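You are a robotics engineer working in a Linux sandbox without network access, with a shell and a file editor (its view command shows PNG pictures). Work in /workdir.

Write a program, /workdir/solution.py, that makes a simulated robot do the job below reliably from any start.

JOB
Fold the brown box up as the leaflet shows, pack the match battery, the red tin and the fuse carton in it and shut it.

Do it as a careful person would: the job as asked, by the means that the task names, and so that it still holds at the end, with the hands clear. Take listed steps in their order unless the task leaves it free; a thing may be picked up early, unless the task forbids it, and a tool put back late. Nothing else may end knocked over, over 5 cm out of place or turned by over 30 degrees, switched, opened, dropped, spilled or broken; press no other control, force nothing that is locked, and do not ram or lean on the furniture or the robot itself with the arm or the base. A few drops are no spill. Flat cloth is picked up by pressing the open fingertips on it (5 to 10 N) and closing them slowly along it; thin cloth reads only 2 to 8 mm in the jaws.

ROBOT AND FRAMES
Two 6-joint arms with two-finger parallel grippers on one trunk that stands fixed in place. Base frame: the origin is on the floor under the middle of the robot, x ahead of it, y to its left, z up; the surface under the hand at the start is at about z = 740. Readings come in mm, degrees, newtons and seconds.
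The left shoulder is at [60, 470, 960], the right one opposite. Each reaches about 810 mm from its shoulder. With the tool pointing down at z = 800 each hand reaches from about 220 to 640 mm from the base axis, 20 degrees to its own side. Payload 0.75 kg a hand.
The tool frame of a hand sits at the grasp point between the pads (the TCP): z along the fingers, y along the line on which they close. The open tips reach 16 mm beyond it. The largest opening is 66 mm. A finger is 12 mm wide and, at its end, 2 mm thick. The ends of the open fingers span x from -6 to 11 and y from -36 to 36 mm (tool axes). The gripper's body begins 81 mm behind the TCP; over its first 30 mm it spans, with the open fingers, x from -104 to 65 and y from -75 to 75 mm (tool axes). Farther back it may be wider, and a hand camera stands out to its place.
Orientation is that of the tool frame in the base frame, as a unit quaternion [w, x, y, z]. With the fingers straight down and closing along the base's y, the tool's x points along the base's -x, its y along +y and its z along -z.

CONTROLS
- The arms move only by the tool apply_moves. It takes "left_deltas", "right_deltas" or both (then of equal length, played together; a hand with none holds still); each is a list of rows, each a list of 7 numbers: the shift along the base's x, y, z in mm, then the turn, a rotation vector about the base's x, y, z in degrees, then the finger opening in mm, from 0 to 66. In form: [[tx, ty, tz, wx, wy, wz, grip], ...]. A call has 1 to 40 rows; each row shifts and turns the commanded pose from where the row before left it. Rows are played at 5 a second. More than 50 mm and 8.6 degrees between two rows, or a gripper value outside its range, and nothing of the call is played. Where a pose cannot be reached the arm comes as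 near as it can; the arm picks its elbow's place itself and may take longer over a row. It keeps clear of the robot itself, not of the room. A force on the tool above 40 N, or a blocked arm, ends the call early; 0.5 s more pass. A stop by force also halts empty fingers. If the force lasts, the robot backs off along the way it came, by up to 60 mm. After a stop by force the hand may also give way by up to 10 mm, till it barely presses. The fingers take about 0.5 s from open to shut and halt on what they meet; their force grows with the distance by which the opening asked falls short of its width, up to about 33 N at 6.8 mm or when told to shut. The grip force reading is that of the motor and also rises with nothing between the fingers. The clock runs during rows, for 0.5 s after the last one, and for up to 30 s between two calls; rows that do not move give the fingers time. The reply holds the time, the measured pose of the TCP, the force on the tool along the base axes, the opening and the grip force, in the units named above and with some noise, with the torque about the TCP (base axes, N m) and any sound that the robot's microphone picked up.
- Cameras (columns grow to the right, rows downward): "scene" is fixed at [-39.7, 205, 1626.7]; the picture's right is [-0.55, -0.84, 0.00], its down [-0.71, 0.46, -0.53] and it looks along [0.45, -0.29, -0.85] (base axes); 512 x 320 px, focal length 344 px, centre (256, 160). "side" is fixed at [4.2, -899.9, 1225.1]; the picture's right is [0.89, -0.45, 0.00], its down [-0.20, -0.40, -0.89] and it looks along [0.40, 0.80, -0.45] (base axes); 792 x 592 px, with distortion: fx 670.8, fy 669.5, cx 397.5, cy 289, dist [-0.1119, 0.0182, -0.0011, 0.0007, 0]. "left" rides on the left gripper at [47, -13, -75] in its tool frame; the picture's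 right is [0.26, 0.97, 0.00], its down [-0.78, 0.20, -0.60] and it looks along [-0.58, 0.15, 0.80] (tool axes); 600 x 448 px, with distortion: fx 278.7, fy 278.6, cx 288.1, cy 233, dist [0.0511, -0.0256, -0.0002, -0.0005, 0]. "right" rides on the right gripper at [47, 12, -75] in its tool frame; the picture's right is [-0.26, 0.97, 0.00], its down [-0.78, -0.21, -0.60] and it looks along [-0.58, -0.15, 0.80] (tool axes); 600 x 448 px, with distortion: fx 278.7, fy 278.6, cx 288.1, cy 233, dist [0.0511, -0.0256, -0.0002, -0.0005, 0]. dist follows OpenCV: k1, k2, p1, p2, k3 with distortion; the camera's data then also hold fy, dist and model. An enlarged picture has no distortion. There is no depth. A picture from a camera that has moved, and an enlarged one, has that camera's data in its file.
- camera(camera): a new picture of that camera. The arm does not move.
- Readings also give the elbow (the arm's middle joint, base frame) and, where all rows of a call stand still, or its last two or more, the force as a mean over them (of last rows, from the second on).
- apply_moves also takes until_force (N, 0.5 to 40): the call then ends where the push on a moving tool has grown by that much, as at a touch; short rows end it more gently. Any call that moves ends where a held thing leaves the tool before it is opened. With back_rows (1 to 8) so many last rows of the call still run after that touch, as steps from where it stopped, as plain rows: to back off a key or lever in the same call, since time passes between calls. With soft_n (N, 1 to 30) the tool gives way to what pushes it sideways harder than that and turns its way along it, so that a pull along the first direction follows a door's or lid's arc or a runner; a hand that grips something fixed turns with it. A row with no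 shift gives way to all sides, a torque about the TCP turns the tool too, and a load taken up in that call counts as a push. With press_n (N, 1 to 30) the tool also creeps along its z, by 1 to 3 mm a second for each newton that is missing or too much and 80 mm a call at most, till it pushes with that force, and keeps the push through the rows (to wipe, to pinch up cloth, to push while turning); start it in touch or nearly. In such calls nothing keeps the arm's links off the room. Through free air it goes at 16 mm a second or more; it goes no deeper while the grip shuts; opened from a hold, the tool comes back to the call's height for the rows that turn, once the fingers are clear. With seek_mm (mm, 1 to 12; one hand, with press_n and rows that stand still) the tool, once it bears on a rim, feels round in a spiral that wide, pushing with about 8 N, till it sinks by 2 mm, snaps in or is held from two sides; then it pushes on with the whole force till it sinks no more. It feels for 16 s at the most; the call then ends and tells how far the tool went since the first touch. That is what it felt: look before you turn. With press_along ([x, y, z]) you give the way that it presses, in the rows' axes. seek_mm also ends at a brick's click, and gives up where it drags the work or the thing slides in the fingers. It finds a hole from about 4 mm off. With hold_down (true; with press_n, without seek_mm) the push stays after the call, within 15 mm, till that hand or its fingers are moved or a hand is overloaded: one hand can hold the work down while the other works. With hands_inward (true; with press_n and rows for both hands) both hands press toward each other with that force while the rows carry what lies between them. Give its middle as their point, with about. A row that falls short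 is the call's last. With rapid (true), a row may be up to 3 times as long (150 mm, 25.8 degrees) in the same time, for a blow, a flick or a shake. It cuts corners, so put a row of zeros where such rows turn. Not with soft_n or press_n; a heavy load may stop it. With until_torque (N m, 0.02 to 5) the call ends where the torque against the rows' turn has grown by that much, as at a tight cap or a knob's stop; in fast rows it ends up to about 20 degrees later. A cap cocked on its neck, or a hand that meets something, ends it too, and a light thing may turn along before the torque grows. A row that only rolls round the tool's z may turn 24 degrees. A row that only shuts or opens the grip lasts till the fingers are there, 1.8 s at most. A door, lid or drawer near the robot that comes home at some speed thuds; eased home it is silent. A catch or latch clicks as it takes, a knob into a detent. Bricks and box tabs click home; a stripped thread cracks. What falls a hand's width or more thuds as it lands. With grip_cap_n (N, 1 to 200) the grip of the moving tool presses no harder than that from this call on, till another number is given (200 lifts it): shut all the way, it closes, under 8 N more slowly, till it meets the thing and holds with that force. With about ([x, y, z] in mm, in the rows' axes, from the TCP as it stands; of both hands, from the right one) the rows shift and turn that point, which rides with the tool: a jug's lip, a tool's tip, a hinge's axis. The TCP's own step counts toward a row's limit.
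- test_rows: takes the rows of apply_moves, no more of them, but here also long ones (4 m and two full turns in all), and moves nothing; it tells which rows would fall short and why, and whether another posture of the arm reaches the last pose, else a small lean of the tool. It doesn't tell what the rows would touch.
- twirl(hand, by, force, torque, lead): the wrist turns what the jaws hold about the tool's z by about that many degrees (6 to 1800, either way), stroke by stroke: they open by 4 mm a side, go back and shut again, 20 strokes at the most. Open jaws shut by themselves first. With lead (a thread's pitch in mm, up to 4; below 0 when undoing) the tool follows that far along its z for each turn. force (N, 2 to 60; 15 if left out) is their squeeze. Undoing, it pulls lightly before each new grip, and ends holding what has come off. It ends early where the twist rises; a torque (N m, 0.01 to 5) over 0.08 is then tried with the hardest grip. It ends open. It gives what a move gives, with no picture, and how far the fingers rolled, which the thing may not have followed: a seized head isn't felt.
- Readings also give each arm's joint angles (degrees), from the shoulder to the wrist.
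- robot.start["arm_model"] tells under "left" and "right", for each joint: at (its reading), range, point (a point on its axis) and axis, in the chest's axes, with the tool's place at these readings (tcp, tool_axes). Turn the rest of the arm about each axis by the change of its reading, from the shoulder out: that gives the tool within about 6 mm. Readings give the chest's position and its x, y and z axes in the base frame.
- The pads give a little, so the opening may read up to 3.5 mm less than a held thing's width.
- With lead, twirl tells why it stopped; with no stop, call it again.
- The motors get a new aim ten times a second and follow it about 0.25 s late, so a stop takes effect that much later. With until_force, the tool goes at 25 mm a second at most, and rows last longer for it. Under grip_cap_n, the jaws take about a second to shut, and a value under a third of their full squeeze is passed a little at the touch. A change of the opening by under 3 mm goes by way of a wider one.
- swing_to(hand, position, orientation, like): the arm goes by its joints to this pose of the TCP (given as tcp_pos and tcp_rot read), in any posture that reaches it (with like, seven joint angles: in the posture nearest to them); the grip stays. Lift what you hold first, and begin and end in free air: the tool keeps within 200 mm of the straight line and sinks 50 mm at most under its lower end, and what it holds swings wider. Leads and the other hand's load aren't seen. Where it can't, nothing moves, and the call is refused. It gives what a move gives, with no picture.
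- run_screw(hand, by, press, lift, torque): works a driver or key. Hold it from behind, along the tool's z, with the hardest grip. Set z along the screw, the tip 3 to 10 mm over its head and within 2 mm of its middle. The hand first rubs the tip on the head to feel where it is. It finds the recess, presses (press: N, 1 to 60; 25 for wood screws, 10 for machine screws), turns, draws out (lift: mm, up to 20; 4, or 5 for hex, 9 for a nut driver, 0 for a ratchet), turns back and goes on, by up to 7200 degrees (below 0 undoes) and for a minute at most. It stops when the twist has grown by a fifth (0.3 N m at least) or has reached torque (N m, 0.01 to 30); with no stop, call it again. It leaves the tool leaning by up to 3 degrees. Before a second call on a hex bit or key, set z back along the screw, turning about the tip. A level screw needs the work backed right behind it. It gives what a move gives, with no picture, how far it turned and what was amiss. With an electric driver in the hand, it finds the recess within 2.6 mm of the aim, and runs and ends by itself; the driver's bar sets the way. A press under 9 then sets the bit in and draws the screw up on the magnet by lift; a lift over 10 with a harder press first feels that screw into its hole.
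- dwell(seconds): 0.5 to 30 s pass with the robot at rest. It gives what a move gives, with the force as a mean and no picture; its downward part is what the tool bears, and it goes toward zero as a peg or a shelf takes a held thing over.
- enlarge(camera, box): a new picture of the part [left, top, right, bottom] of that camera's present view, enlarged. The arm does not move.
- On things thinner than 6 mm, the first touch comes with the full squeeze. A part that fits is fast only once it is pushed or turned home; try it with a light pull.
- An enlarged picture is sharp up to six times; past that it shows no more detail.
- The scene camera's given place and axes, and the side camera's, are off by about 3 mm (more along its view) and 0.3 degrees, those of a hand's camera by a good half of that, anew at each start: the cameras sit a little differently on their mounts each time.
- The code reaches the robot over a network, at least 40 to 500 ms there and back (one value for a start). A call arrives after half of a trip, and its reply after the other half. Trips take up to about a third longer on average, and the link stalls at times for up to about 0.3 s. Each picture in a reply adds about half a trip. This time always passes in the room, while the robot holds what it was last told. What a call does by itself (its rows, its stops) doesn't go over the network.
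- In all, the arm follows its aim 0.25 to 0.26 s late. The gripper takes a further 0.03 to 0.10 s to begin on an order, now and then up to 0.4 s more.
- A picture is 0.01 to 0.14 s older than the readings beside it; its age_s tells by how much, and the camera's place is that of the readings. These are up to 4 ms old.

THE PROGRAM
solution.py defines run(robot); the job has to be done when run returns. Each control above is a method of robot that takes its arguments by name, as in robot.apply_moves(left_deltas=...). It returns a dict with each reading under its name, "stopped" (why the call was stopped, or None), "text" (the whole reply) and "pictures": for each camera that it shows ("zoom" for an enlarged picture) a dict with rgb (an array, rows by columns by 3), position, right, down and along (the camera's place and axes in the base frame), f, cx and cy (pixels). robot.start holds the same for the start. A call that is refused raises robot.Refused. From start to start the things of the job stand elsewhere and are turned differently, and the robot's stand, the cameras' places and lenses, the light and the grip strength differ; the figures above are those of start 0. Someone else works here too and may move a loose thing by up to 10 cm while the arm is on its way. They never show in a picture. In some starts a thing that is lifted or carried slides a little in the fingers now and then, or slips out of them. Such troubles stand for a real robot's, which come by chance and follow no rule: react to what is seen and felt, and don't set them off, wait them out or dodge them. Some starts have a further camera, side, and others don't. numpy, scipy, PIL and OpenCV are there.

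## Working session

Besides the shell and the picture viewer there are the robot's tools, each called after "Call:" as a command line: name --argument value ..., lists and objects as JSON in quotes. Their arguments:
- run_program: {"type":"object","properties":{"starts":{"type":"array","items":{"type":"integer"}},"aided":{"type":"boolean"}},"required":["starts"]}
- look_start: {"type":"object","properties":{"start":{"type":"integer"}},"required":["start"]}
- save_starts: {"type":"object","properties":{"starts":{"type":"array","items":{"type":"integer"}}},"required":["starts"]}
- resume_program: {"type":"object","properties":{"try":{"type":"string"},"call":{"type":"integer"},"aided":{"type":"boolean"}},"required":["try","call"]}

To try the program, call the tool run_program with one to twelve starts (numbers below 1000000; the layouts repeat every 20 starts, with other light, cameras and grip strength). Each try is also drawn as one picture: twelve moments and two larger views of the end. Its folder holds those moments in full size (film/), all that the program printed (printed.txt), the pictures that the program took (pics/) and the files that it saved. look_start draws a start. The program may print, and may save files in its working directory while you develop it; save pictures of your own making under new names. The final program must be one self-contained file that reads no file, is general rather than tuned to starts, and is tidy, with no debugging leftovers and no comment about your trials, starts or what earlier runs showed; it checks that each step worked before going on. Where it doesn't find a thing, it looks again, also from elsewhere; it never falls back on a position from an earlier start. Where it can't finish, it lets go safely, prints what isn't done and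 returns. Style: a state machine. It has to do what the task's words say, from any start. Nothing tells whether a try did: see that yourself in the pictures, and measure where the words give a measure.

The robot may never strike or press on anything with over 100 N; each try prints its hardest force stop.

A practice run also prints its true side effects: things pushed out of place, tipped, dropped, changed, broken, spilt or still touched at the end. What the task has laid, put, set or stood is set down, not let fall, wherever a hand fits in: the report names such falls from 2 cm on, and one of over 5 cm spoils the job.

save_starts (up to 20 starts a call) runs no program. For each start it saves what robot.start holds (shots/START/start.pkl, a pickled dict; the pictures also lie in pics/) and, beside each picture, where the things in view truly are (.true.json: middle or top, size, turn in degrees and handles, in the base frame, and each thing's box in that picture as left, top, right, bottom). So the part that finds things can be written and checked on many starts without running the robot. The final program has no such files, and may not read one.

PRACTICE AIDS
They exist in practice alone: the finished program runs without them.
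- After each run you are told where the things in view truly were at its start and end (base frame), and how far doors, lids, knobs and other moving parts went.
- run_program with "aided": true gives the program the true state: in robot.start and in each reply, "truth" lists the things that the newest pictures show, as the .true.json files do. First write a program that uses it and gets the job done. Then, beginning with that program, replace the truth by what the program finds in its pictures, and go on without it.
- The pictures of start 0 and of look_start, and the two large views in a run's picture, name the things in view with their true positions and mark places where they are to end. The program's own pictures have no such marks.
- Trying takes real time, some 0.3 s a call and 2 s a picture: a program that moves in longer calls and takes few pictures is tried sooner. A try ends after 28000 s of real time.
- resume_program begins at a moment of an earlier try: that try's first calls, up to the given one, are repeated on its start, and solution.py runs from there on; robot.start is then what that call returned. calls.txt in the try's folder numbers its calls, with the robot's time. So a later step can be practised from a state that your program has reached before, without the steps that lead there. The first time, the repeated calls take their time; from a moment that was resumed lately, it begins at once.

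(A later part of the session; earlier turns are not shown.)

```bash
cd /workdir && cat src/d_sight.py
```

```text
# ---------------------------------------------------------------- pictures

def sample(image, pixels, outside=0.0):
    return ndimage.map_coordinates(image, [pixels[..., 1], pixels[..., 0]], order=1, cval=outside)


def filled(shape, polygons):
    mask = np.zeros(shape, np.uint8)
    for polygon in polygons:
        cv2.fillPoly(mask, [np.round(np.clip(polygon, -2e3, 3e3) * 16).astype(np.int32)], 1, shift=4)
    return mask


class View:
    """A picture, its pixels sorted by colour, and its camera."""

    def __init__(self, picture, hand=None):
        self.focal = vec(picture["f"], picture.get("fy", picture["f"]))
        self.middle = vec(picture["cx"], picture["cy"])
        self.distortion = vec(*picture.get("dist", [0] * 5))
        self.place = vec(*picture["position"])
        self.axes = np.column_stack([picture[key] for key in ("right", "down", "along")])
        self.hand = hand
        if hand:
            place, turn = hand.read_pose
            self.joints = hand.joints
            self.place, self.axes = (self.place - place) @ turn, turn.T @ self.axes
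        self.rgb = picture["rgb"]  #D
        r, g, b = np.moveaxis(cv2.GaussianBlur(picture["rgb"].astype(np.float32), (0, 0), .7), 2, 0)
        mat = (g - r > .07 * (g + r) + 2) & (g > 1.1 * b)
        red = (r > 2.1 * g) & (r > 50)
        yellow = (r > .95 * g) & (g > .62 * r) & (b < .34 * g) & (r > 60)
        card = (r > .97 * g) & (b < .86 * r) & (r > 45) & (r - b > 22) & ~red & ~yellow
        plain = ~(mat | red | yellow | card)
        patches, _ = ndimage.label(ndimage.binary_opening(plain, iterations=2))
        border = np.r_[patches[0], patches[-1], patches[:, 0], patches[:, -1]]
        reaches_out = ndimage.binary_dilation(np.isin(patches, border[border > 0]), iterations=2)
        self.warmth = r - g
        self.mat, self.red, self.yellow, self.card = np.float32([mat, red, yellow, card])
        self.plain = np.float32(plain * np.where(reaches_out, .2, 1))

    def pose(self, errors=None):
        if not self.hand:
            return self.place, self.axes
        errors = self.hand.errors if errors is None else errors
        place, turn = self.hand.actual(self.joints, errors)
        return place + turn @ (self.place + errors[MOUNT]), turn @ turn_by(errors[AIM]) @ self.axes

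    def project(self, points, pose=None):
        """Pixels; points behind or far beside the camera come to lie well outside the picture."""
        place, axes = pose or self.pose()
        seen = (points - place) @ axes
        depth = np.maximum(seen[..., 2], np.linalg.norm(seen[..., :2], axis=-1) / 2.2 + 1e-6)
        x, y = seen[..., 0] / depth, seen[..., 1] / depth
        k1, k2, p1, p2, k3 = self.distortion
        r = np.minimum(x * x + y * y, 2)
        grow = 1 + r * (k1 + r * (k2 + r * k3))
        return self.middle + self.focal * np.stack([x * grow + 2 * p1 * x * y + p2 * (r + 2 * x * x),
                                                    y * grow + 2 * p2 * x * y + p1 * (r + 2 * y * y)], -1)

    def cover(self, thing):
        """The part of the picture that a thing fills."""
        pose, parts = self.pose(), np.arange(4)[:, None] / 4
        return filled(self.mat.shape, [
            self.project((a[:, None] + parts * (np.roll(a, -1, 0) - a)[:, None]).reshape(-1, 3), pose)
            for a in thing.corners()])

    def from_above(self, images, centre, cell, half):
        """Images of this view laid onto the level of a centre, in a square around it."""
        steps = np.arange(-half, half + 1) * cell
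        pixels = np.float32(self.project(centre + steps[:, None, None] * Y + steps[:, None] * X))
        return [cv2.remap(image, pixels, None, cv2.INTER_LINEAR) for image in images]

    def shadow(self, thing, centre, cell, half):
        """The part of such a square that a thing hides."""
        eye = self.pose()[0]
        cast = [eye + (a - eye) * (centre[2] - eye[2]) / np.minimum(a[:, 2:] - eye[2], -20)
                for a in thing.corners()]
        return filled((2 * half + 1,) * 2, [(a - centre)[:, :2] / cell + half for a in cast])

    def edges(self, pixels, normals, reach):
        """Where the card ends and the mat begins, along each normal; NaN where that is not seen."""
        steps = np.arange(-reach - 4, reach + 4.1, .5)
        line = pixels[:, None] + steps[:, None] * normals[:, None]
        warmth, card, mat = (sample(image, line) for image in (self.warmth, self.card, self.mat))
        k = np.arange(8, len(steps) - 9)
        outside = warmth[:, k + 7]
        half = (outside + np.maximum(warmth[:, k - 6], 0)) / 2
        before, after = warmth[:, k] - half, warmth[:, k + 1] - half
        crossing = (before > 0) & (after <= 0) & (card[:, k - 7] > .5) & (mat[:, k + 7] > .5)
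        offsets = np.where(crossing, steps[k] + .5 * before / np.maximum(before - after, 1e-6), np.inf)
        nearest = offsets[np.arange(len(pixels)), abs(offsets).argmin(1)]
        return np.where(np.isfinite(nearest), nearest, np.nan)


def search(thing, views, radius, turns, cell):
    """The place within a radius, and the turn, at which a thing's shape best fits the views.

    The score is 1 where all of the thing and of the ground around it is seen in every view.
    """
    points = np.concatenate(thing.corners())
    centre = vec(*thing.centre[:2], points[:, 2].mean() if isinstance(thing, Item) else TABLE)
    extent = np.linalg.norm(points - centre, axis=1).max()
    rim, half, reach = max(2, int(extent / 12 / cell)), int((1.2 * extent + 25) / cell), int(radius / cell)
    maps = [view.from_above(thing.shades(view), centre, cell, half + reach) for view in views]
    best = -np.inf, thing
    for turn in turns:
        turned, scores = thing.moved(thing.centre, thing.yaw + turn), 0
        for view, images in zip(views, maps):
            inside = view.shadow(turned, centre, cell, half)
            beside = cv2.dilate(inside, np.ones((3, 3)), iterations=rim) - inside
            for image, mask in zip(images, (inside, beside)):
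                scores += cv2.matchTemplate(image, np.float32(mask / max(1, mask.sum())), cv2.TM_CCORR)
        row, column = np.unravel_index(scores.argmax(), scores.shape)
        score = scores[row, column] / (2 * len(views))
        if score > best[0]:
            best = score, turned.moved(thing.centre + cell * vec(column - reach, row - reach, 0), turned.yaw)
    return best


def rim_points():
    """Points along the edges of all panels: the panel's number, the point and the outward normal."""
    numbers, points, normals = [], [], []
    for number, panel in enumerate(PANELS.values()):
        corners = np.array(panel.outline, float)
        for a, b in zip(corners, np.roll(corners, -1, 0)):
            count = int(norm(b - a) / 6)
            along = unit(b - a)
            normal = vec(along[1], -along[0]) * np.sign(cv2.contourArea(np.float32(corners), True))
            for part in (np.arange(count) + .5) / max(count, 1):
                numbers.append(number)
                points.append([*(a + (b - a) * part), CARD / 2])
                normals.append([*normal, 0])
    return np.array(numbers), np.array(points), np.array(normals)


RIM_PANEL, RIM, RIM_NORMAL = rim_points()


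def placed(box, panels, points):
    turns, shifts = (np.array(part)[panels] for part in zip(*box.frames().values()))
    return np.einsum("nij,nj->ni", turns, points) + shifts


class Outline:
    """Points of the box's outline against the mat, paired with where a view shows them."""

    def __init__(self, view, box, reach):
        pose = view.pose()
        points = placed(box, RIM_PANEL, RIM)
        face, outward = (placed(box, RIM_PANEL, RIM + way) - points for way in (Z, RIM_NORMAL))
        tangent = np.cross(face, outward)
        across = np.cross(points - pose[0], tangent)
        across /= np.linalg.norm(across, axis=1, keepdims=True)
        across *= np.sign((across * outward).sum(1, keepdims=True))
        edge = np.sign((across * face).sum(1, keepdims=True)) * CARD / 2
        points += edge * face
        pixels = view.project(points, pose)
        along = view.project(points + tangent, pose) - pixels
        normals = along[:, ::-1] * [1, -1] / (np.linalg.norm(along, axis=1, keepdims=True) + 1e-9)
        normals *= np.sign((normals * (view.project(points + across, pose) - pixels)).sum(1, keepdims=True))
        covered = view.cover(box)
        free = np.flatnonzero(np.all([sample(covered, pixels + step * normals, 1) == 0
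                                      for step in (2, 4, 6, min(reach, 16))], 0))
        pixels, normals = pixels[free], normals[free]
        offsets = view.edges(pixels, normals, reach)
        found = np.isfinite(offsets)
        line = pixels + np.linspace(-reach, reach, 7)[:, None, None] * normals
        belied = np.all(sample(view.mat, line) > .5, 0) | np.all(sample(view.card, line) > .5, 0)
        self.belied = int((belied & ~found).sum())
        self.view, self.panels, self.normals = view, RIM_PANEL[free[found]], normals[found]
        self.points = (RIM + edge * Z)[free[found]]
        self.pixels = pixels[found] + offsets[found, None] * self.normals
        self.scale = ((points[free[found]] - pose[0]) @ pose[1][:, 2]) / view.focal[0]

    def misses(self, box, errors):
        """By how many mm the picture's edge lies outside each point."""
        pixels = self.view.project(placed(box, self.panels, self.points), self.view.pose(errors))
        return (((self.pixels - pixels) * self.normals).sum(1) - errors[BLOOM]) * self.scale


class Sight:
    """Finds things with the hands' cameras, and learns the hands' errors from the box's outline."""

    NOISE = 2.5                           # mm, of one point of the outline; they err together

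    def __init__(self, link):
        self.link, self.hands = link, [link.left, link.right]
        self.mount = {hand: View(link.robot.start["pictures"][hand.name], hand) for hand in self.hands}
        self.forget()

    def forget(self):
        self.doubt = np.diag(np.tile(ERROR_SPREAD, 2) ** 2)
        for hand in self.hands:
            hand.errors = np.zeros(len(ERROR_SPREAD))

    def picture(self, hand):
        return View(self.link.robot.camera(camera=hand.name)["pictures"][hand.name], hand)

    def fixed_views(self):
        return [View(self.link.robot.camera(camera=name)["pictures"][name])
                for name in self.link.robot.start["pictures"] if name not in ("left", "right")]

    def view_from(self, hand, eye, target, across):
        """A picture from as near the eye as the hand gets, the target just over the fingers in it."""
        mount, gaze = self.mount[hand], unit(vec(0, -.3, 1))
        eye = vec(np.clip(eye[0], 235, 460), hand.sign * min(hand.sign * eye[1], 40), eye[2])
        home = unit((hand.shoulder - eye) * [1, 1, 0])
        shifts = [back * home - down * Z for back in range(-90, 520, 30) for down in (0, 40, 80)]
        for shift in sorted(shifts, key=norm):
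            along, choices = unit(target - eye - shift), []
            for flip in (1, -1):
                right = flip * unit(across - (across @ along) * along)
                turn = (np.column_stack([right, np.cross(along, right), along])
                        @ np.array([X, np.cross(gaze, X), gaze]) @ mount.axes.T)
                if hand.reaches(eye + shift, turn, 8, mount.place):
                    choices.append((abs(hand.solve(eye + shift, turn, mount.place)[5]), flip, turn))
            if choices and eye[2] + shift[2] > TABLE + 190:
                turn = min(choices)[2]
                hand.travel(eye + shift + turn @ (TIP - mount.place), turn, OPEN)
                break
        return self.picture(hand)

    def adjust(self, box, views, spread, reaches):
        """Fit the box's place, the angles in `spread` and the hands' errors to the outline."""
        names, size = list(spread), len(ERROR_SPREAD)
        count = 3 + len(names)
        prior = np.r_[box.centre[:2], box.yaw, [box.angle[name] for name in names],
                      self.hands[0].errors, self.hands[1].errors]
        weight = np.diag(np.r_[vec(30, 30, 8, *spread.values()) ** -2, np.zeros(2 * size)])
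        weight[count:, count:] = np.linalg.inv(self.doubt)

        def shaped(x):
            return box.moved(x[:2], x[2]).bent(**dict(zip(names, x[3:count])))

        def linearised(outline, x):
            first = count + size * self.hands.index(outline.view.hand)
            misses, slopes = outline.misses(shaped(x), x[first:first + size]), np.zeros((len(x), len(outline.scale)))
            for i in [*range(count), *range(first, first + size)]:
                y = x + .01 * np.eye(len(x))[i]
                slopes[i] = (outline.misses(shaped(y), y[first:first + size]) - misses) / .01
            return misses, slopes.T

        x = prior
        for reach in reaches:
            misses, slopes = map(np.concatenate, zip(*[linearised(Outline(view, shaped(x), reach), x)
                                                       for view in views]))
            change = np.zeros(len(x))
            for _ in range(8):
                trust = self.NOISE ** -2 / (1 + ((misses + slopes @ change) / max(1, reach / 4)) ** 2)
                information = slopes.T @ (trust[:, None] * slopes) + weight
                change = -np.linalg.solve(information, slopes.T @ (trust * misses) + weight @ (x - prior))
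            x = x + change
            self.hands[0].errors, self.hands[1].errors = x[count:].reshape(2, size)
        return shaped(x), np.linalg.inv(information)[count:, count:]

    @staticmethod
    def agreement(box, views, reach=6, within=2.5):
        """How many points of the outline the views bear out, and how many they belie."""
        outlines = [Outline(view, box, reach) for view in views]
        misses = np.concatenate([o.misses(box, o.view.hand.errors) for o in outlines])
        near = int((abs(misses) < within).sum())
        say("   agree", near, len(misses) - near, sum(o.belied for o in outlines), "mm %.1f" % np.median(np.r_[abs(misses), 0]))  #D
        return near, len(misses) - near + sum(o.belied for o in outlines)

    def fit(self, box, views, loose=(), reaches=(12, 8, 5, 5)):
        """The box as the views show it, or None; the loose panels may stand at any angle."""
        before, expected = [hand.errors for hand in self.hands], box.angle
        spread = {name: 12 if name in loose else 4 for name in PANELS if name in loose or box.angle[name]}
        for _ in range(2 if loose else 1):
            for name in loose:
                box = self.swung(box, views, name, expected[name])
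            self.hands[0].errors, self.hands[1].errors = before
            box, doubt = self.adjust(box, views, spread, reaches)
        seen, belied = self.agreement(box, views)
        if seen > max(30, 2.5 * belied):
            self.doubt = doubt + np.diag(np.tile(ERROR_SPREAD / 50, 2) ** 2)
            return box
        self.hands[0].errors, self.hands[1].errors = before
        return None

    @staticmethod
    def swung(box, views, name, expected):
        """The box with one panel at the angle at which it covers the most card and the least mat."""
        def score(angle):
            state = box.bent(**{name: angle})
            return (sum(float((view.cover(state) * (view.card - view.mat)).sum()) for view in views)
                    - 3 * abs(angle - expected))
        return box.bent(**{name: max([expected, *range(0, 115, 6)], key=score)})

    def confirm(self, hand, thing):
        """Make sure, just before touching a thing, that it still lies where it was seen."""
        view = self.picture(hand)
        if isinstance(thing, Box):
            seen, belied = self.agreement(thing, [view], 16, 7)
            stayed = belied <= max(12, seen)
        else:
            score, found = search(thing, [view], 24, (0,), 2)
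            say("   glance %.2f" % score, found.centre - thing.centre)  #D
            stayed = score > .25 and norm(found.centre - thing.centre) < 10
        if not stayed:
            raise Trouble("a thing is no longer where it was seen")
```

```bash
cd /workdir && cat src/e_fold.py
```

```text
# ---------------------------------------------------------------- folding

FRONT = ("front", "top", "inner")
LYING = 30.0      # below this angle only friction can lift a panel's edge


class Crease:
    """One hand at a panel whose parent lies flat on the table.

    The inner fingertip stands in the crease and holds the parent down, while the hand rolls
    about it and the outer finger takes the panel's edge along. The card springs back after
    each roll, but less far, so that the next bite is deeper.
    """

    def __init__(self, hand, box, name, along=0.0):
        panel = PANELS[name]
        self.hand, self.length = hand, panel.length
        self.out = box.way(*panel.outward)
        self.axis = np.cross(Z, self.out)
        self.line = box.at(*panel.pivot, CARD) + along * self.axis
        self.straight = hand.easiest(self.line + self.out * self.length / 2, upright(self.axis))
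        self.side = np.sign(self.straight[:, 1] @ self.out)
        self.table = box.centre[2]

    def turn(self, roll):
        return turn_by(-roll * self.axis) @ self.straight

    def inner(self, gap):
        return TIP - self.side * (gap / 2 + 2) * Y

    def outer(self, gap):
        return TIP + self.side * gap / 2 * Y

    @property
    def anchor(self):
        return self.hand.at(self.inner(self.hand.gap))

    def roll(self, angle, press, drag=0, twist=0, grip=None, swing=2, **options):
        goal = Goal(self.anchor, self.turn(angle), grip, -press * Z - drag * self.out,
                    -twist * self.axis, self.inner(self.hand.gap))
        done = self.hand.bear(goal, swing=swing, **options)
        self.note("roll")  #D
        return done

    def spread(self, gap, press, **options):
        """Open or close the fingers while the inner tip stays where it stands."""
        count = int(np.ceil(abs(gap - self.hand.gap) / 9))
        gaps = np.linspace(self.hand.gap, gap, count + 1)[1:]
        done = self.hand.bear(*[Goal(self.anchor, None, g, -press * Z, tool=self.inner(g))
                                for g in gaps], **options)
        self.note("spread")  #D
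        return done

    def land(self, rest, confirm):
        """Stand the inner tip on the parent, with the outer one over the table beyond the edge."""
        hand, reach = self.hand, self.length * cos(rest)
        gap = min(OPEN, reach + 22)
        flat, inner, outer = -atan2(CARD, gap), self.inner(gap), self.outer(gap)
        spot = self.line - (gap + 4 - reach) / 2 * self.out
        turn = self.turn(flat - 2.5 if rest < LYING else flat + 2.5)
        hand.travel(spot + 60 * Z, turn, gap, inner)
        confirm()
        hand.settle(spot + 9 * Z, turn, inner)
        if rest < LYING:
            hand.push(Goal(spot + 2 * Z, tool=inner), Goal(force=-14 * Z, tool=outer, rows=2))
            self.table = hand.at(outer)[2]
            self.note("table")  #D
        hand.push(Goal(spot, self.turn(flat + 2.5), tool=inner, rows=2),
                  Goal(force=-14 * Z, tool=inner, rows=2))
        hand.bear(Goal(self.anchor, self.turn(flat + 2.5), force=-14 * Z, tool=inner, rows=2))
        self.note("landed")  #D

    def holds_edge(self, gap):
        return self.hand.gap > gap - 9 and self.hand.squeeze > 5

    def break_in(self, top=50):
        """The first roll, from the flat, where friction alone holds the edge."""
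        hand, gap = self.hand, self.length - 2.5
        drop = self.anchor[2] - self.table - .3
        flat = -atan2(CARD - .3, gap) - atan2(drop - CARD + .3, hand.gap)
        hand.push(Goal(None, self.turn(-atan2(drop, hand.gap)), None, -14 * Z,
                       tool=self.inner(hand.gap)),
                  Goal(None, self.turn(flat), gap, -14 * Z, bearing=self.inner(gap), rows=2))
        self.note("bite")  #D
        self.roll(flat, 26, drag=3)
        self.roll(flat + 2, 26, drag=4, twist=.1, grip=gap - 12, grip_cap_n=15)
        self.roll(flat + 9.5, 26, drag=7, twist=.3, swing=1.5)
        if self.holds_edge(gap):
            self.roll(22, 26, drag=7, twist=.4, swing=1.6, grip_cap_n=22)
        if self.holds_edge(gap):
            self.roll(top, 22, drag=5, twist=.3, swing=3)
        return self.holds_edge(gap)

    def let_back(self):
        """Let the panel spring back, and stand astride it again."""
        self.spread(self.length + 7, 14, grip_cap_n=FULL_GRIP)
        self.roll(-1, 14, swing=5)

    def stand_up(self, bitten):
        """From astride a panel that stands off the table to a deep pinch on it."""
        hand, steep = self.hand, self.length * cos(44) - 4
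        if bitten:
            self.let_back()
        for _ in range(3):
            self.spread(steep, 18, grip_cap_n=20)
            if hand.gap < steep + 2.5:
                self.spread(0, 10, grip_cap_n=26)
                hand.push(Goal(force=-10 * Z, rows=2))
                self.note("pinch")  #D
                if hand.gap < 12:
                    return hand.pinches
            self.roll(49, 18, drag=3, twist=.3, grip=hand.gap - 8, swing=3.5, grip_cap_n=18)
            self.let_back()
        return False

    def overbend(self, roll, seconds):
        """With a deep pinch, bend the panel past the upright and bring it back."""
        hand, height = self.hand, 6
        foot = hand.at()
        hand.push(Goal(foot, grip=12), grip_cap_n=FULL_GRIP)
        hand.push(Goal(foot + height * Z, self.turn(0)), Goal(grip=0, rows=2), friction=True)
        self.note("deep")  #D
        foot = hand.at() - height * Z

        def bent(angle, **load):
            return Goal(foot + height * (cos(angle) * Z - sin(angle) * self.out), self.turn(angle),
                        **load)

        hand.push(*[bent(roll * part, force=-3 * Z, torque=-.3 * self.axis)
                    for part in (.25, .5, .75, 1)], swing=4, friction=True)
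        hand.stay(seconds)
        self.note("over")  #D
        hand.push(*[bent(roll * part) for part in (.66, .33, 0)], friction=True)
        self.note("back")  #D

    def squash(self, angle):
        """From astride the upright panel, stand the inner tip well inside and press the panel over."""
        hand, inset, wide = self.hand, self.length + 2, self.inner(OPEN)
        foot = vec(*hand.at()[:2], self.line[2])
        spot = foot - inset * self.out
        hand.bear(Goal(foot + 7 * Z, self.turn(0), rows=2), Goal(grip=OPEN, rows=3),
                  grip_cap_n=FULL_GRIP)
        hand.move(Goal(spot + 6 * Z, self.turn(2), tool=wide, rows=2))
        hand.push(Goal(spot, tool=wide), Goal(force=-18 * Z, tool=wide, rows=2))
        self.note("wide")  #D
        anchor = self.anchor
        hinge = anchor + (inset - 2) * self.out - CARD / 2 * Z

        def on_panel(a, radius=None):
            radius = radius or inset * sin(min(a - 85, 44))
            return (hinge + radius * (cos(a) * self.out + sin(a) * Z)
                    + CARD / 2 * (sin(a) * self.out - cos(a) * Z))

        def anchored(a):
            span = on_panel(a) - anchor
            gap = norm(span) - 2
            return Goal(anchor, self.turn(max(2, atan2(span[2], span @ self.out))), gap, -18 * Z,
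                        tool=self.inner(gap))

        hand.bear(Goal(anchor, None, 58, -18 * Z, tool=self.inner(58)),
                  *[anchored(a) for a in (95, 110, 120, 130)], swing=4, persist=True)
        self.note("130")  #D
        hinge = hinge + hand.at(self.outer(hand.gap)) - on_panel(130)
        hand.push(*[Goal(on_panel(a), self.turn(40), np.interp(a, (137, 150), (28, 15)), -18 * Z,
                         tool=self.outer(np.interp(a, (137, 150), (28, 15))), rows=2)
                    for a in np.linspace(137, angle, 5)], persist=True)
        self.note("squashed")  #D
        hand.bear(*[Goal(on_panel(a, 32), self.turn(roll), 16, tool=self.outer(16), rows=2)
                    for a, roll in ((135, 36), (115, 20), (95, 3))], persist=True)
        self.note("back")  #D

    def pinch(self, rest, height, confirm=lambda: None):
        """Take hold of a panel that stands, which also sets it upright."""
        hand, lean = self.hand, self.length * cos(rest) / 2 * self.out
        hand.travel(self.line + lean + 70 * Z, self.turn(0), 50)
        confirm()
        hand.settle(self.line + lean + 58 * Z, self.turn(0), within=4)
        hand.move(Goal(self.line + lean + height * Z), Goal(self.line + height * Z, grip=20),
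                  Goal(grip=0, rows=2), step=20)
        self.note("pinched")  #D
        return hand.pinches

    def hauled(self, box, there, height, lean):
        """The goal for a pinch on this wall that draws the box to another place."""
        point = self.line + height * (cos(lean) * Z - sin(lean) * self.out)
        return Goal(there.at(*box.local(point)), about_z(there.yaw - box.yaw) @ self.turn(lean))

    def leave(self):
        self.hand.let_go(max(44, self.hand.gap), 2)
        self.hand.rise(self.line[2] + 75)
        self.note("left")  #D


def twist_ear(hand, box, name, most=164):
    """Pinch an ear from above and swing it in, well past the square. Tells the angle that it keeps."""
    across, along = np.sign(PANELS[name].pivot)
    radius, height, rest = 48, 30, box.angle[name]
    hinge = box.at(102.5 * across, 83 * along, height)

    def swung(angle, flip, lift=0, **more):
        way = box.way(-across * sin(angle), along * cos(angle))
        return Goal(hinge + radius * way + lift * Z, upright(flip * way), **more)

    def winding(flip):
        goals = [swung(angle, flip) for angle in np.linspace(-6, most, 10)]
        return abs(np.unwrap([hand.solve(goal.point, goal.turn)[5] for goal in goals], period=360)).max()

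    flip = min((1, -1), key=winding)
    first = swung(rest - 6, flip)
    hand.travel(first.point + 32 * Z, first.turn, 44)
    hand.settle(first.point + 28 * Z, first.turn, within=3)
    hand.move(first, swung(rest - 2, flip, grip=20), Goal(grip=0, rows=2), step=14)
    note("held", hand)  #D
    angle = rest
    for stop in (80, 125, most):
        if hand.pinches and stop > angle:
            rest = max(rest, .7 * (angle - 24))
            hand.move(*[swung(a, flip, 2) for a in np.linspace(angle, stop, 6)[1:]], swing=7.5)
            angle = stop
            note("twisted", hand)  #D
    if hand.pinches:
        rest = 88
        hand.move(*[swung(a, flip, 1) for a in (135, 120, 105, 92)], swing=7.5)
    hand.move(Goal(grip=22, rows=2))
    hand.rise(hinge[2] + 45)
    note("let go", hand)  #D
    return rest


def press_on(hand, spot, turn, gap, force, confirm=lambda: None):
    """Stand both fingertips on a spot and press."""
    hand.travel(spot + 30 * Z - 35 * turn[:, 2], turn, gap)
    confirm()
    hand.settle(spot + 12 * Z, turn, within=3)
    hand.push(Goal(spot + Z), Goal(force=-force * Z, rows=2))
    note("pressed", hand)  #D


def pin(hand, spot, toward, lean, gap):
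    press_on(hand, spot, leaning(upright(toward), toward, lean), gap, 20)


def drag(hand, shift, force):
    """Draw the thing that the fingertips press on along the table."""
    first, turn = hand.at(), hand.actual(hand.aim)[1]
    stages = int(np.ceil(norm(shift) / 70))
    for part in [*(np.arange(stages) + 1) / stages, 1]:
        here = hand.at()
        way = (first + shift * part - here) * [1, 1, 0]
        if norm(way) > 5:
            push = force * (.4 * unit(way) - Z)
            hand.bear(Goal(here, force=push, rows=2), Goal(here + way, turn, force=push),
                      step=10, friction=True)
            note("dragged", hand)  #D
    hand.bear(Goal(hand.at(), force=-.6 * force * Z, rows=2))
    hand.let_go()
    hand.rise(first[2] + 65)


class Roll:
    """The left hand rolls the front wall over the ears, and the right one presses its tabs home."""

    ALONG = 45
    BEARING = 180     # where on the inner wall the finger bears
    # The angles of the front, top and inner wall, the outer finger's height, the push down and inward.
    WAY_OVER = [((70, 7, 78), 38, 2, 4), ((82, 5, 70), 38, 2, 6), ((93, 5, 66), 38, 2, 8),
                ((92, 8, 84), 33, 6, 7), ((92, 10, 100), 28, 10, 6), ((91, 10, 114), 25, 12, 4),
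                ((91, 12, 128), 23, 12, 2), ((91, 20, 135), 21, 10, 0), ((91, 40, 128), 20, 8, 0),
                ((91, 70, 110), 18, 6, 0)]

    def __init__(self, link, box):
        self.link, self.left, self.right, self.box = link, link.left, link.right, box
        self.out = box.way(0, 1)
        self.straight = self.left.easiest(box.at(0, 86, 20), upright(box.way(1, 0)))
        self.side = np.sign(self.straight[:, 1] @ self.out)

    def on(self, angles, name, v):
        return self.box.bent(**dict(zip(FRONT, angles))).on(name, self.ALONG, v, 0)

    def pushing(self, angles, lean, gap, force=(0, 0, 0), rows=1):
        """The finger nearer the box's middle on the inner wall's outside."""
        return Goal(self.on(angles, "inner", self.BEARING), leaning(self.straight, -self.out, lean), gap,
                    force, tool=TIP - self.side * gap / 2 * Y, rows=rows)

    def astride(self, angles, height, down, inward):
        span = self.on(angles, "front", 86.5 + height) - self.on(angles, "inner", self.BEARING)
        return self.pushing(angles, atan2(-span[2], span @ self.out), norm(span),
                            -down * Z - inward * self.out, 3)

    def push_up(self):
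        """Get under the inner wall from behind, and push the front wall up by it."""
        hand, rest = self.left, vec(*[self.box.angle[name] for name in FRONT])

        def lean(angles):
            return np.clip(176 - sum(angles), 12, 42)

        first, slope = self.pushing(rest, lean(rest), 0), max(90, rest.sum())
        behind = first.point + 18 * (sin(slope) * self.out - cos(slope) * Z)
        hand.travel(behind, first.turn, 0, first.tool)
        hand.settle(behind, first.turn, first.tool, within=2.5)
        note("behind", hand, first.tool)  #D
        hand.move(first, step=5)
        way = [(front, 9, max(rest[1:].sum(), np.interp(front, (0, 13, 43), (58, 74, 86))) - 9)
               for front in np.linspace(rest[0] + 2, max(60, rest[0] + 6), 12)]
        gaps = np.interp(range(12), (3, 11), (0, 54))
        for part in np.split(np.arange(12), 3):
            hand.move(*[self.pushing(way[i], lean(way[i]), gaps[i]) for i in part], step=5, swing=3)
            note("up", hand, self.pushing(way[0], 0, hand.gap).tool); say("     plan", np.round(way[part[-1]]), self.box.local(self.on(way[part[-1]], "inner", self.BEARING)))  #D
        hand.move(self.pushing(way[-1], 42, 56), swing=4)
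        note("behind the front", hand, self.pushing(way[0], 0, hand.gap).tool)  #D

    def roll_over(self):
        """Tells whether the fingers close on the doubled wall."""
        for goal in self.WAY_OVER:
            g = self.astride(*goal)
            self.left.push(g, persist=True)
            note("roll", self.left, self.pushing(goal[0], 0, self.left.gap).tool); say("     plan", goal, self.box.local(g.point), round(g.grip))  #D
        self.left.push(Goal(grip=0, rows=3))
        note("rolled", self.left)  #D
        return 4 < self.left.gap < 14

    def lock(self):
        """Tells whether the tabs clicked home."""
        left, right, clicks = self.left, self.right, self.link.clicks
        spot, turn = self.box.at(-84, 82, 57), leaning(upright(self.out), self.out, 20)
        right.travel(spot + 20 * Z, turn, 10)
        right.settle(spot + 8 * Z, turn)
        left.push(Goal(grip=0, rows=5), grip_cap_n=9)
        right.push(Goal(spot))
        for force in (36, 42, 50, 58):
            right.bear(Goal(vec(*spot[:2], right.at()[2]), turn, force=-25 * Z, rows=2))
            right.push(Goal(force=-force * Z), Goal(force=-force * Z, rows=2))
            note(f"press {force}", right)  #D
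            if self.link.clicks == clicks and force < 50:
                left.bear(Goal(left.at() - 3 * Z, force=-16 * Z, rows=3))
                note("draw", left)  #D
            if self.link.clicks > clicks:
                break
        right.let_go(rise=10)
        right.rise(TABLE + 110)
        return self.link.clicks > clicks
```

```bash
cd /workdir && cat src/f_pack.py src/z_dev.py
```

```text
# ---------------------------------------------------------------- packing

GRASP_HEIGHT = 4.0    # of the fingertips over an item's underside


def clearance(point, items):
    """How far a point lies from the nearest of some items, seen from above."""
    return min([-cv2.pointPolygonTest(np.float32(item.footprint[:, :2]), tuple(point[:2].tolist()), True)
                for item in items if item.centre is not None] + [np.inf])


def grasp(hand, item, others, pitches):
    """The most upright way, and of those the roomiest, to hold an item across its width."""
    away = atan2(*(item.centre - hand.shoulder)[1::-1])
    yaws = away + vec(0, 30, -30, 60, -60, 90) if item.round else [away + wrap(item.yaw - away, 180)]
    point = item.centre + GRASP_HEIGHT * Z

    def room(turn):
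        return min(20, *[clearance(point + side * turn[:, 1], others) for side in (-36, 36)])

    for pitch in pitches:
        turns = [hand.easiest(point, leaning(upright(level(yaw)), level(yaw), pitch)) for yaw in yaws]
        turns = [turn for turn in turns if all(hand.reaches(point + up * Z, turn) for up in (0, 70))]
        if turns:
            return max(turns, key=room)
    return None


def holds(hand):
    return 12 < hand.gap < 64 and hand.squeeze > 4


def pick_up(hand, item, turn, confirm):
    """Tells whether the item is in the hand."""
    point = item.centre + GRASP_HEIGHT * Z
    hand.travel(point + 60 * Z, turn, OPEN)
    confirm()
    hand.settle(point + 28 * Z, turn, within=2.5)
    hand.move(Goal(grip=item.size[1] + 20), Goal(point), step=12)
    note("around", hand)  #D
    hand.move(Goal(grip=0, rows=4), grip_cap_n=22)
    note("gripped", hand)  #D
    return holds(hand)


def carry(hand, item, turn, spot, yaw, lift):
    """Lift the held item, take it over a spot, turned as told or end for end, and set it down.

    Tells whether it stayed in the hand.
    """
    point = spot + GRASP_HEIGHT * Z
    spins = range(-90, 91, 15) if item.round else [yaw - item.yaw + half for half in (0, 180)]
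    choices = [(abs(wrap(spin)), about_z(spin) @ turn) for spin in spins]
    choices = [choice for choice in choices if all(hand.reaches(point + up * Z, choice[1], 1) for up in (0, lift))]
    if not choices:
        raise Trouble(f"the {item.name} cannot be set down there")
    turn = min(choices, key=lambda choice: choice[0])[1]
    hand.move(Goal(hand.at() + 30 * Z), step=20)
    if holds(hand):
        hand.move(Goal(vec(*hand.at()[:2], point[2] + lift)), Goal(point + lift * Z, turn), step=25)
    if holds(hand):
        hand.settle(point + 26 * Z, turn, within=3)
        hand.move(Goal(point + 4 * Z), Goal(point - Z), step=8)
    note("set", hand)  #D
    stayed = holds(hand)
    hand.bear(Goal(hand.at(), grip=min(OPEN, item.size[1] + 14), rows=3), grip_cap_n=FULL_GRIP)
    hand.rise(spot[2] + 80)
    return stayed


# ---------------------------------------------------------------- the lid

class Lid:
    """The right hand raises the lid from behind and braces it, the left one tucks the flap in."""

    def __init__(self, link, box):
        self.left, self.right, self.box = link.left, link.right, box
        self.ahead = box.way(0, 1)

    def bent(self, back, lid, flap=None):
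        return self.box.bent(back=back, lid=lid, flap=flap or self.box.angle["flap"])

    def on_lid(self, back, lid, distance):
        return self.bent(back, lid).on("lid", 0, PANELS["lid"].pivot[1] - distance, 0)

    def rolled(self, hand, roll):
        """Closing along the box's length, with the fingers pointing ahead by `roll`."""
        straight = hand.easiest(self.box.at(0, -60, 60), upright(self.box.way(1, 0)))
        return leaning(straight, self.ahead, roll)

    def finger(self, hand, gap, ahead):
        """The tip of the finger that is ahead (1) or behind (-1)."""
        return TIP + ahead * np.sign(self.rolled(hand, 0)[:, 1] @ self.ahead) * gap / 2 * Y

    def astride(self, hand, behind, ahead, **more):
        span = ahead - behind
        return Goal((ahead + behind) / 2, self.rolled(hand, atan2(span[2], span @ self.ahead)),
                    norm(span), **more)

    def hold_box(self):
        hand, spot = self.left, self.box.at(-101.5, 46, 43)
        turn = leaning(hand.easiest(spot, upright(self.ahead)), -self.ahead, 50)
        hand.travel(spot + 45 * Z, turn, 26)
        hand.settle(spot + 30 * Z, turn, within=2.5)
        hand.move(Goal(spot), Goal(grip=0, rows=3), step=12)
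        note("held", hand)  #D
        return hand.pinches

    def release_box(self):
        hand = self.left
        hand.bear(Goal(hand.at(), grip=20, rows=3))
        hand.move(Goal(hand.at() + self.box.way(0, 10, 14)), Goal(hand.at() + self.box.way(0, 80, 50)))

    def lift(self):
        """Raise the lid by its flap, far enough for it to stay off the table."""
        hand = self.right
        if not Crease(hand, self.box, "flap").pinch(self.box.angle["flap"], 18):
            raise Trouble("the flap was missed")

        def held(back, lid, flap):
            return Goal(self.bent(back, lid, flap).on("flap", 0, -301 - 19),
                        self.rolled(hand, 90 - back - lid - flap))

        arc = [held(8, 0, 82), held(20, 0, 72), held(33, 2, 64), held(45, 5, 60), held(56, 10, 58)]
        hand.move(*arc, step=20)
        note("lifted", hand)  #D
        hand.move(arc[3], arc[2], held(24, 0, 68), Goal(grip=36, rows=3), step=20)
        hand.move(Goal(hand.at() + 55 * Z - 15 * self.ahead))
        note("let go", hand)  #D

    def polar(self, angle, radius):
        """The fingertips at an angle about the back wall's crease."""
        return Goal(self.box.at(0, -86.5 - radius * cos(angle), radius * sin(angle)))

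    def raise_from_behind(self):
        """Get under the lid and push it up."""
        hand, turn = self.right, self.rolled(self.right, 62)
        start = self.box.at(0, -330, 34)
        hand.move(Goal(self.box.at(0, -345, 150), grip=0), Goal(start + 30 * Z, turn), step=40, swing=8)
        hand.settle(start, turn, within=3)
        note("behind", hand)  #D
        hand.move(*[self.polar(*spot) for spot in ((10, 192), (25, 188), (40, 184), (55, 180), (70, 172))],
                  step=15)
        note("raised", hand)  #D

    def push_back_wall(self):
        """Go down behind the raised lid and push the back wall upright."""
        hand = self.right
        hand.move(*[Goal(self.box.at(0, v, w)) for v, w in ((-160, 110), (-154, 60), (-146, 30))], step=15)
        note("low", hand)  #D
        hand.move(*[self.polar(angle, 60) for angle in (*range(32, 89, 8), 93)], step=5)
        note("back up", hand)  #D

    def braced(self, lid, distance, height, **more):
        return self.astride(self.right, self.bent(90, lid).on("back", 0, -86.5 - height, 0),
                            self.on_lid(90, lid, distance), **more)

    def fold_over(self):
        hand = self.right
        tip, flatter = hand.at(), self.rolled(hand, 44)
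        hand.move(Goal(tip, flatter), Goal(tip, flatter, 32, tool=self.finger(hand, 32, 1), rows=3))
        note("open", hand)  #D
        for state in ((45, 22, 34), (54, 35, 33), (61, 44, 32)):
            hand.move(self.braced(*state, rows=4), persist=True)
            note("fold", hand)  #D

    def tucking(self, lid, flap, farther=0):
        """`farther` makes up for the box giving way."""
        return self.astride(self.left, self.on_lid(90, lid, 143 - farther),
                            self.bent(90, lid, flap).on("flap", 0, -301 - 23, farther), rows=3)

    def pressing(self, lid, gap, **more):
        return Goal(self.on_lid(90, lid, 143), self.rolled(self.left, 0), gap,
                    tool=self.finger(self.left, gap, -1), **more)

    def tuck(self):
        hand, rest = self.left, self.box.angle["flap"]
        first = self.pressing(46, OPEN)
        hand.travel(first.point + 15 * Z, first.turn, OPEN, first.tool)
        hand.settle(first.point, first.turn, first.tool, within=2.5)
        for goal in (self.pressing(56, OPEN, rows=3), self.pressing(66, OPEN, rows=3), self.tucking(66, rest - 12),
                     self.tucking(65, 82), self.tucking(65, 103, 5), self.tucking(66, 103, 12), self.tucking(78, 103, 12), self.tucking(80, 100, 3),
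                     self.pressing(80, 36, rows=5), self.pressing(90, 36, rows=4)):
            hand.move(goal, persist=True)
            note("tuck", hand); note("   R", self.right)  #D
        hand.push(Goal(force=-15 * Z, rows=3))
        note("home", hand)  #D

    def withdraw(self):
        self.left.let_go(rise=5)
        self.left.rise(TABLE + 170)
        self.right.bear(Goal(self.right.at() + self.box.way(0, -8, 5), rows=2))
        self.right.move(Goal(self.right.at() + self.box.way(0, -90, 30)), Goal(self.box.at(0, -260, 170)))
        note("withdrawn", self.right)  #D

import pickle, os, json, sys
np.set_printoptions(precision=1, suppress=True, linewidth=220)
TRUE={'left side':'far side','right side':'near side','left front ear':'far front ear','right front ear':'near front ear','left back ear':'far back ear','right back ear':'near back ear','front wall':'front','wall top':'top','inner wall':'inner','back wall':'back','lid':'lid','left lid wing':'far wing','right lid wing':'near wing','lid flap':'flap'}
OUT=open('dbg.txt','w'); TRACE=open('trace.pkl','wb'); DEV={'n':0,'ang':{},'job':None,'k':0,'last':{}}
def say(*a): print(*a,file=OUT,flush=True)
class Spy:
    def __init__(s,robot): s.r=robot; s.start=robot.start; s.Refused=robot.Refused; s.take(robot.start)
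    def take(s,r):
        if 'clock' in r: DEV['clock']=r['clock']
        for t in r.get('truth',[]):
            if t['name'][10:] in TRUE: DEV['ang'][TRUE[t['name'][10:]]]=t['now']
            else: DEV[t['name']]=t
    def __getattr__(s,k):
        def f(**kw):
            r=getattr(s.r,k)(**kw); DEV['n']+=1; s.take(r)
            j=DEV['job']; TRACE.write(pickle.dumps((DEV['n'],k,kw,{a:b for a,b in r.items() if a not in('pictures','truth','text')},j and [(h.command,h.aim,h.lead,h.strain) for h in (j.left,j.right)]))); TRACE.flush()
            extra=[l for l in r['text'].split('\n') if not l.startswith(('left_','right_','chest','clock','left joints','right joints','stops so far','force stops'))]
            if extra and k=='apply_moves': say('   >>',DEV['n'],' | '.join(extra)[:240])
            return r
        return f
def short(n): return ''.join(w[0] for w in n.split()) if ' ' in n else n
def state(every=False):
    if 'brown box' not in DEV: return ''
    t=DEV['brown box']; a=DEV['ang']; ch={k:v for k,v in a.items() if abs(v-(0 if every else DEV['last'].get(k,0)))>1.5}; DEV['last'].update(ch)
    return ' '.join(f'{short(k)}:{v:.0f}' for k,v in ch.items())+f" | {t['centre'][0]:.0f} {t['centre'][1]:.0f} {t['yaw']%360-180:.0f}"+(f" tilt {t['tilt']}" if t['tilt'] else '')
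def note(tag,hand,tool=TIP):
    b=DEV['job'].box; say(DEV['n'],DEV.get('clock'),hand.name[0].upper(),tag,b.local(hand.at(tool)),'F',(hand.force@about_z(b.yaw)).round(),'g',hand.gap,hand.squeeze,state(),*(['load',hand.load()] if LOAD else []))
def crease_note(s,tag):
    h=s.hand; g=h.gap; M=np.array([s.out,s.axis,Z]); z=h.pose[1][:,2]; H=s.line
    say(DEV['n'],DEV.get('clock'),' ',tag,'in',(M@(h.at(s.inner(g))-H))[::2],'out',(M@(h.at(s.outer(g))-H))[::2],'phi %.0f'%atan2(z@s.out,-z[2]),'F',(M@h.force).round(),'g',g,h.squeeze,state())
Crease.note=crease_note
def slim(v): return dict(rgb=cv2.imencode('.png',v.rgb)[1],hand=v.hand and v.hand.name,**{k:getattr(v,k,None) for k in('focal','middle','distortion','place','axes','joints')})
def keep(job,views,box,guess=None):
    DEV['k']+=1; g=guess or job.box
    pickle.dump(dict(views=[slim(v) for v in views],box=box and vars(box),guess=vars(g),loose=job.loose,errors=[h.errors for h in job.sight.hands],doubt=job.sight.doubt,truth=(DEV.get('brown box'),dict(DEV['ang']))),open(f"look{DEV['k']:02d}.pkl",'wb'))
    say(DEV['n'],DEV.get('clock'),f"LOOK {DEV['k']}",'FAILED' if not box else ' '.join(f'{short(k)}:{v:.0f}' for k,v in box.angle.items() if v)+f' | {box.centre[0]:.1f} {box.centre[1]:.1f} {box.yaw:.1f}','  TRUE',state(True))
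    if guess: say('  L',job.left.errors,'\n  R',job.right.errors)
def item_note(job,it,score,view):
    t=DEV.get(it.name); DEV['k']+=1; pickle.dump(dict(views=[slim(view)],item=vars(it),errors=[h.errors for h in job.sight.hands]),open(f"item{DEV['k']:02d}.pkl",'wb'))
    say(DEV['n'],'SPOT',DEV['k'],it.name,'%.2f'%score,it.centre,'%.0f'%wrap(it.yaw,180),*(['TRUE',t['centre'],wrap(t['yaw']+90*('batt' in it.name),180),t.get('tilt')] if t else []))
def checkpoint(job,state):
    say('=====',DEV['n'],DEV.get('clock'),state.name)
    pickle.dump(dict(state=state.name,box=vars(job.box),seen=[h.name for h in job.seen_by],loose=job.loose,items=[vars(i) for i in job.items],errors=[h.errors for h in job.sight.hands],doubt=job.sight.doubt,clear=job.link.clear_height,mount=[(job.sight.mount[h].place,job.sight.mount[h].axes) for h in job.sight.hands],cams=list(job.link.robot.start['pictures'])),open(f"cp{DEV['n']+BASE:04d}.pkl",'wb'))
    DEV.setdefault('tries',Counter())[state.name]+=1
    return state.name==STOP or (CAP and DEV['tries'][state.name]>{'MAKE_ROOM':7,'PACK':8}.get(state.name,CAP))
BASE=0; LOAD=False; CAP=1; STOP=None; RESUME=None
def run(robot):
    global BASE
    spy=Spy(robot); state=State.FIND
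    if RESUME:
        BASE=RESUME[1]; C=pickle.load(open(f'/workdir/runs/{RESUME[0]}/cp{BASE:04d}.pkl','rb')); S=pickle.load(open(f"/workdir/runs/{RESUME[0]}/start.pkl",'rb'))
        r=spy.dwell(seconds=.5) if 'left_tcp_pos' not in robot.start else robot.start
        spy.start={**S,**{k:v for k,v in r.items() if k!='pictures'}}
    pickle.dump({k:v for k,v in spy.start.items()},open('start.pkl','wb'))
    job=DEV['job']=Job(spy)
    if RESUME:
        state=State[C['state']]; job.box=Box(**C['box']); job.seen_by=[getattr(job,n) for n in C['seen']]; job.loose=C['loose']
        for i,d in zip(job.items,C['items']): i.centre,i.yaw=d['centre'],d['yaw']
        job.left.errors,job.right.errors=C['errors']; job.sight.doubt=C['doubt']; job.link.clear_height=C['clear']
        for h,m in zip(job.sight.hands,C['mount']): job.sight.mount[h].place,job.sight.mount[h].axes=m
    job.run(state)
```

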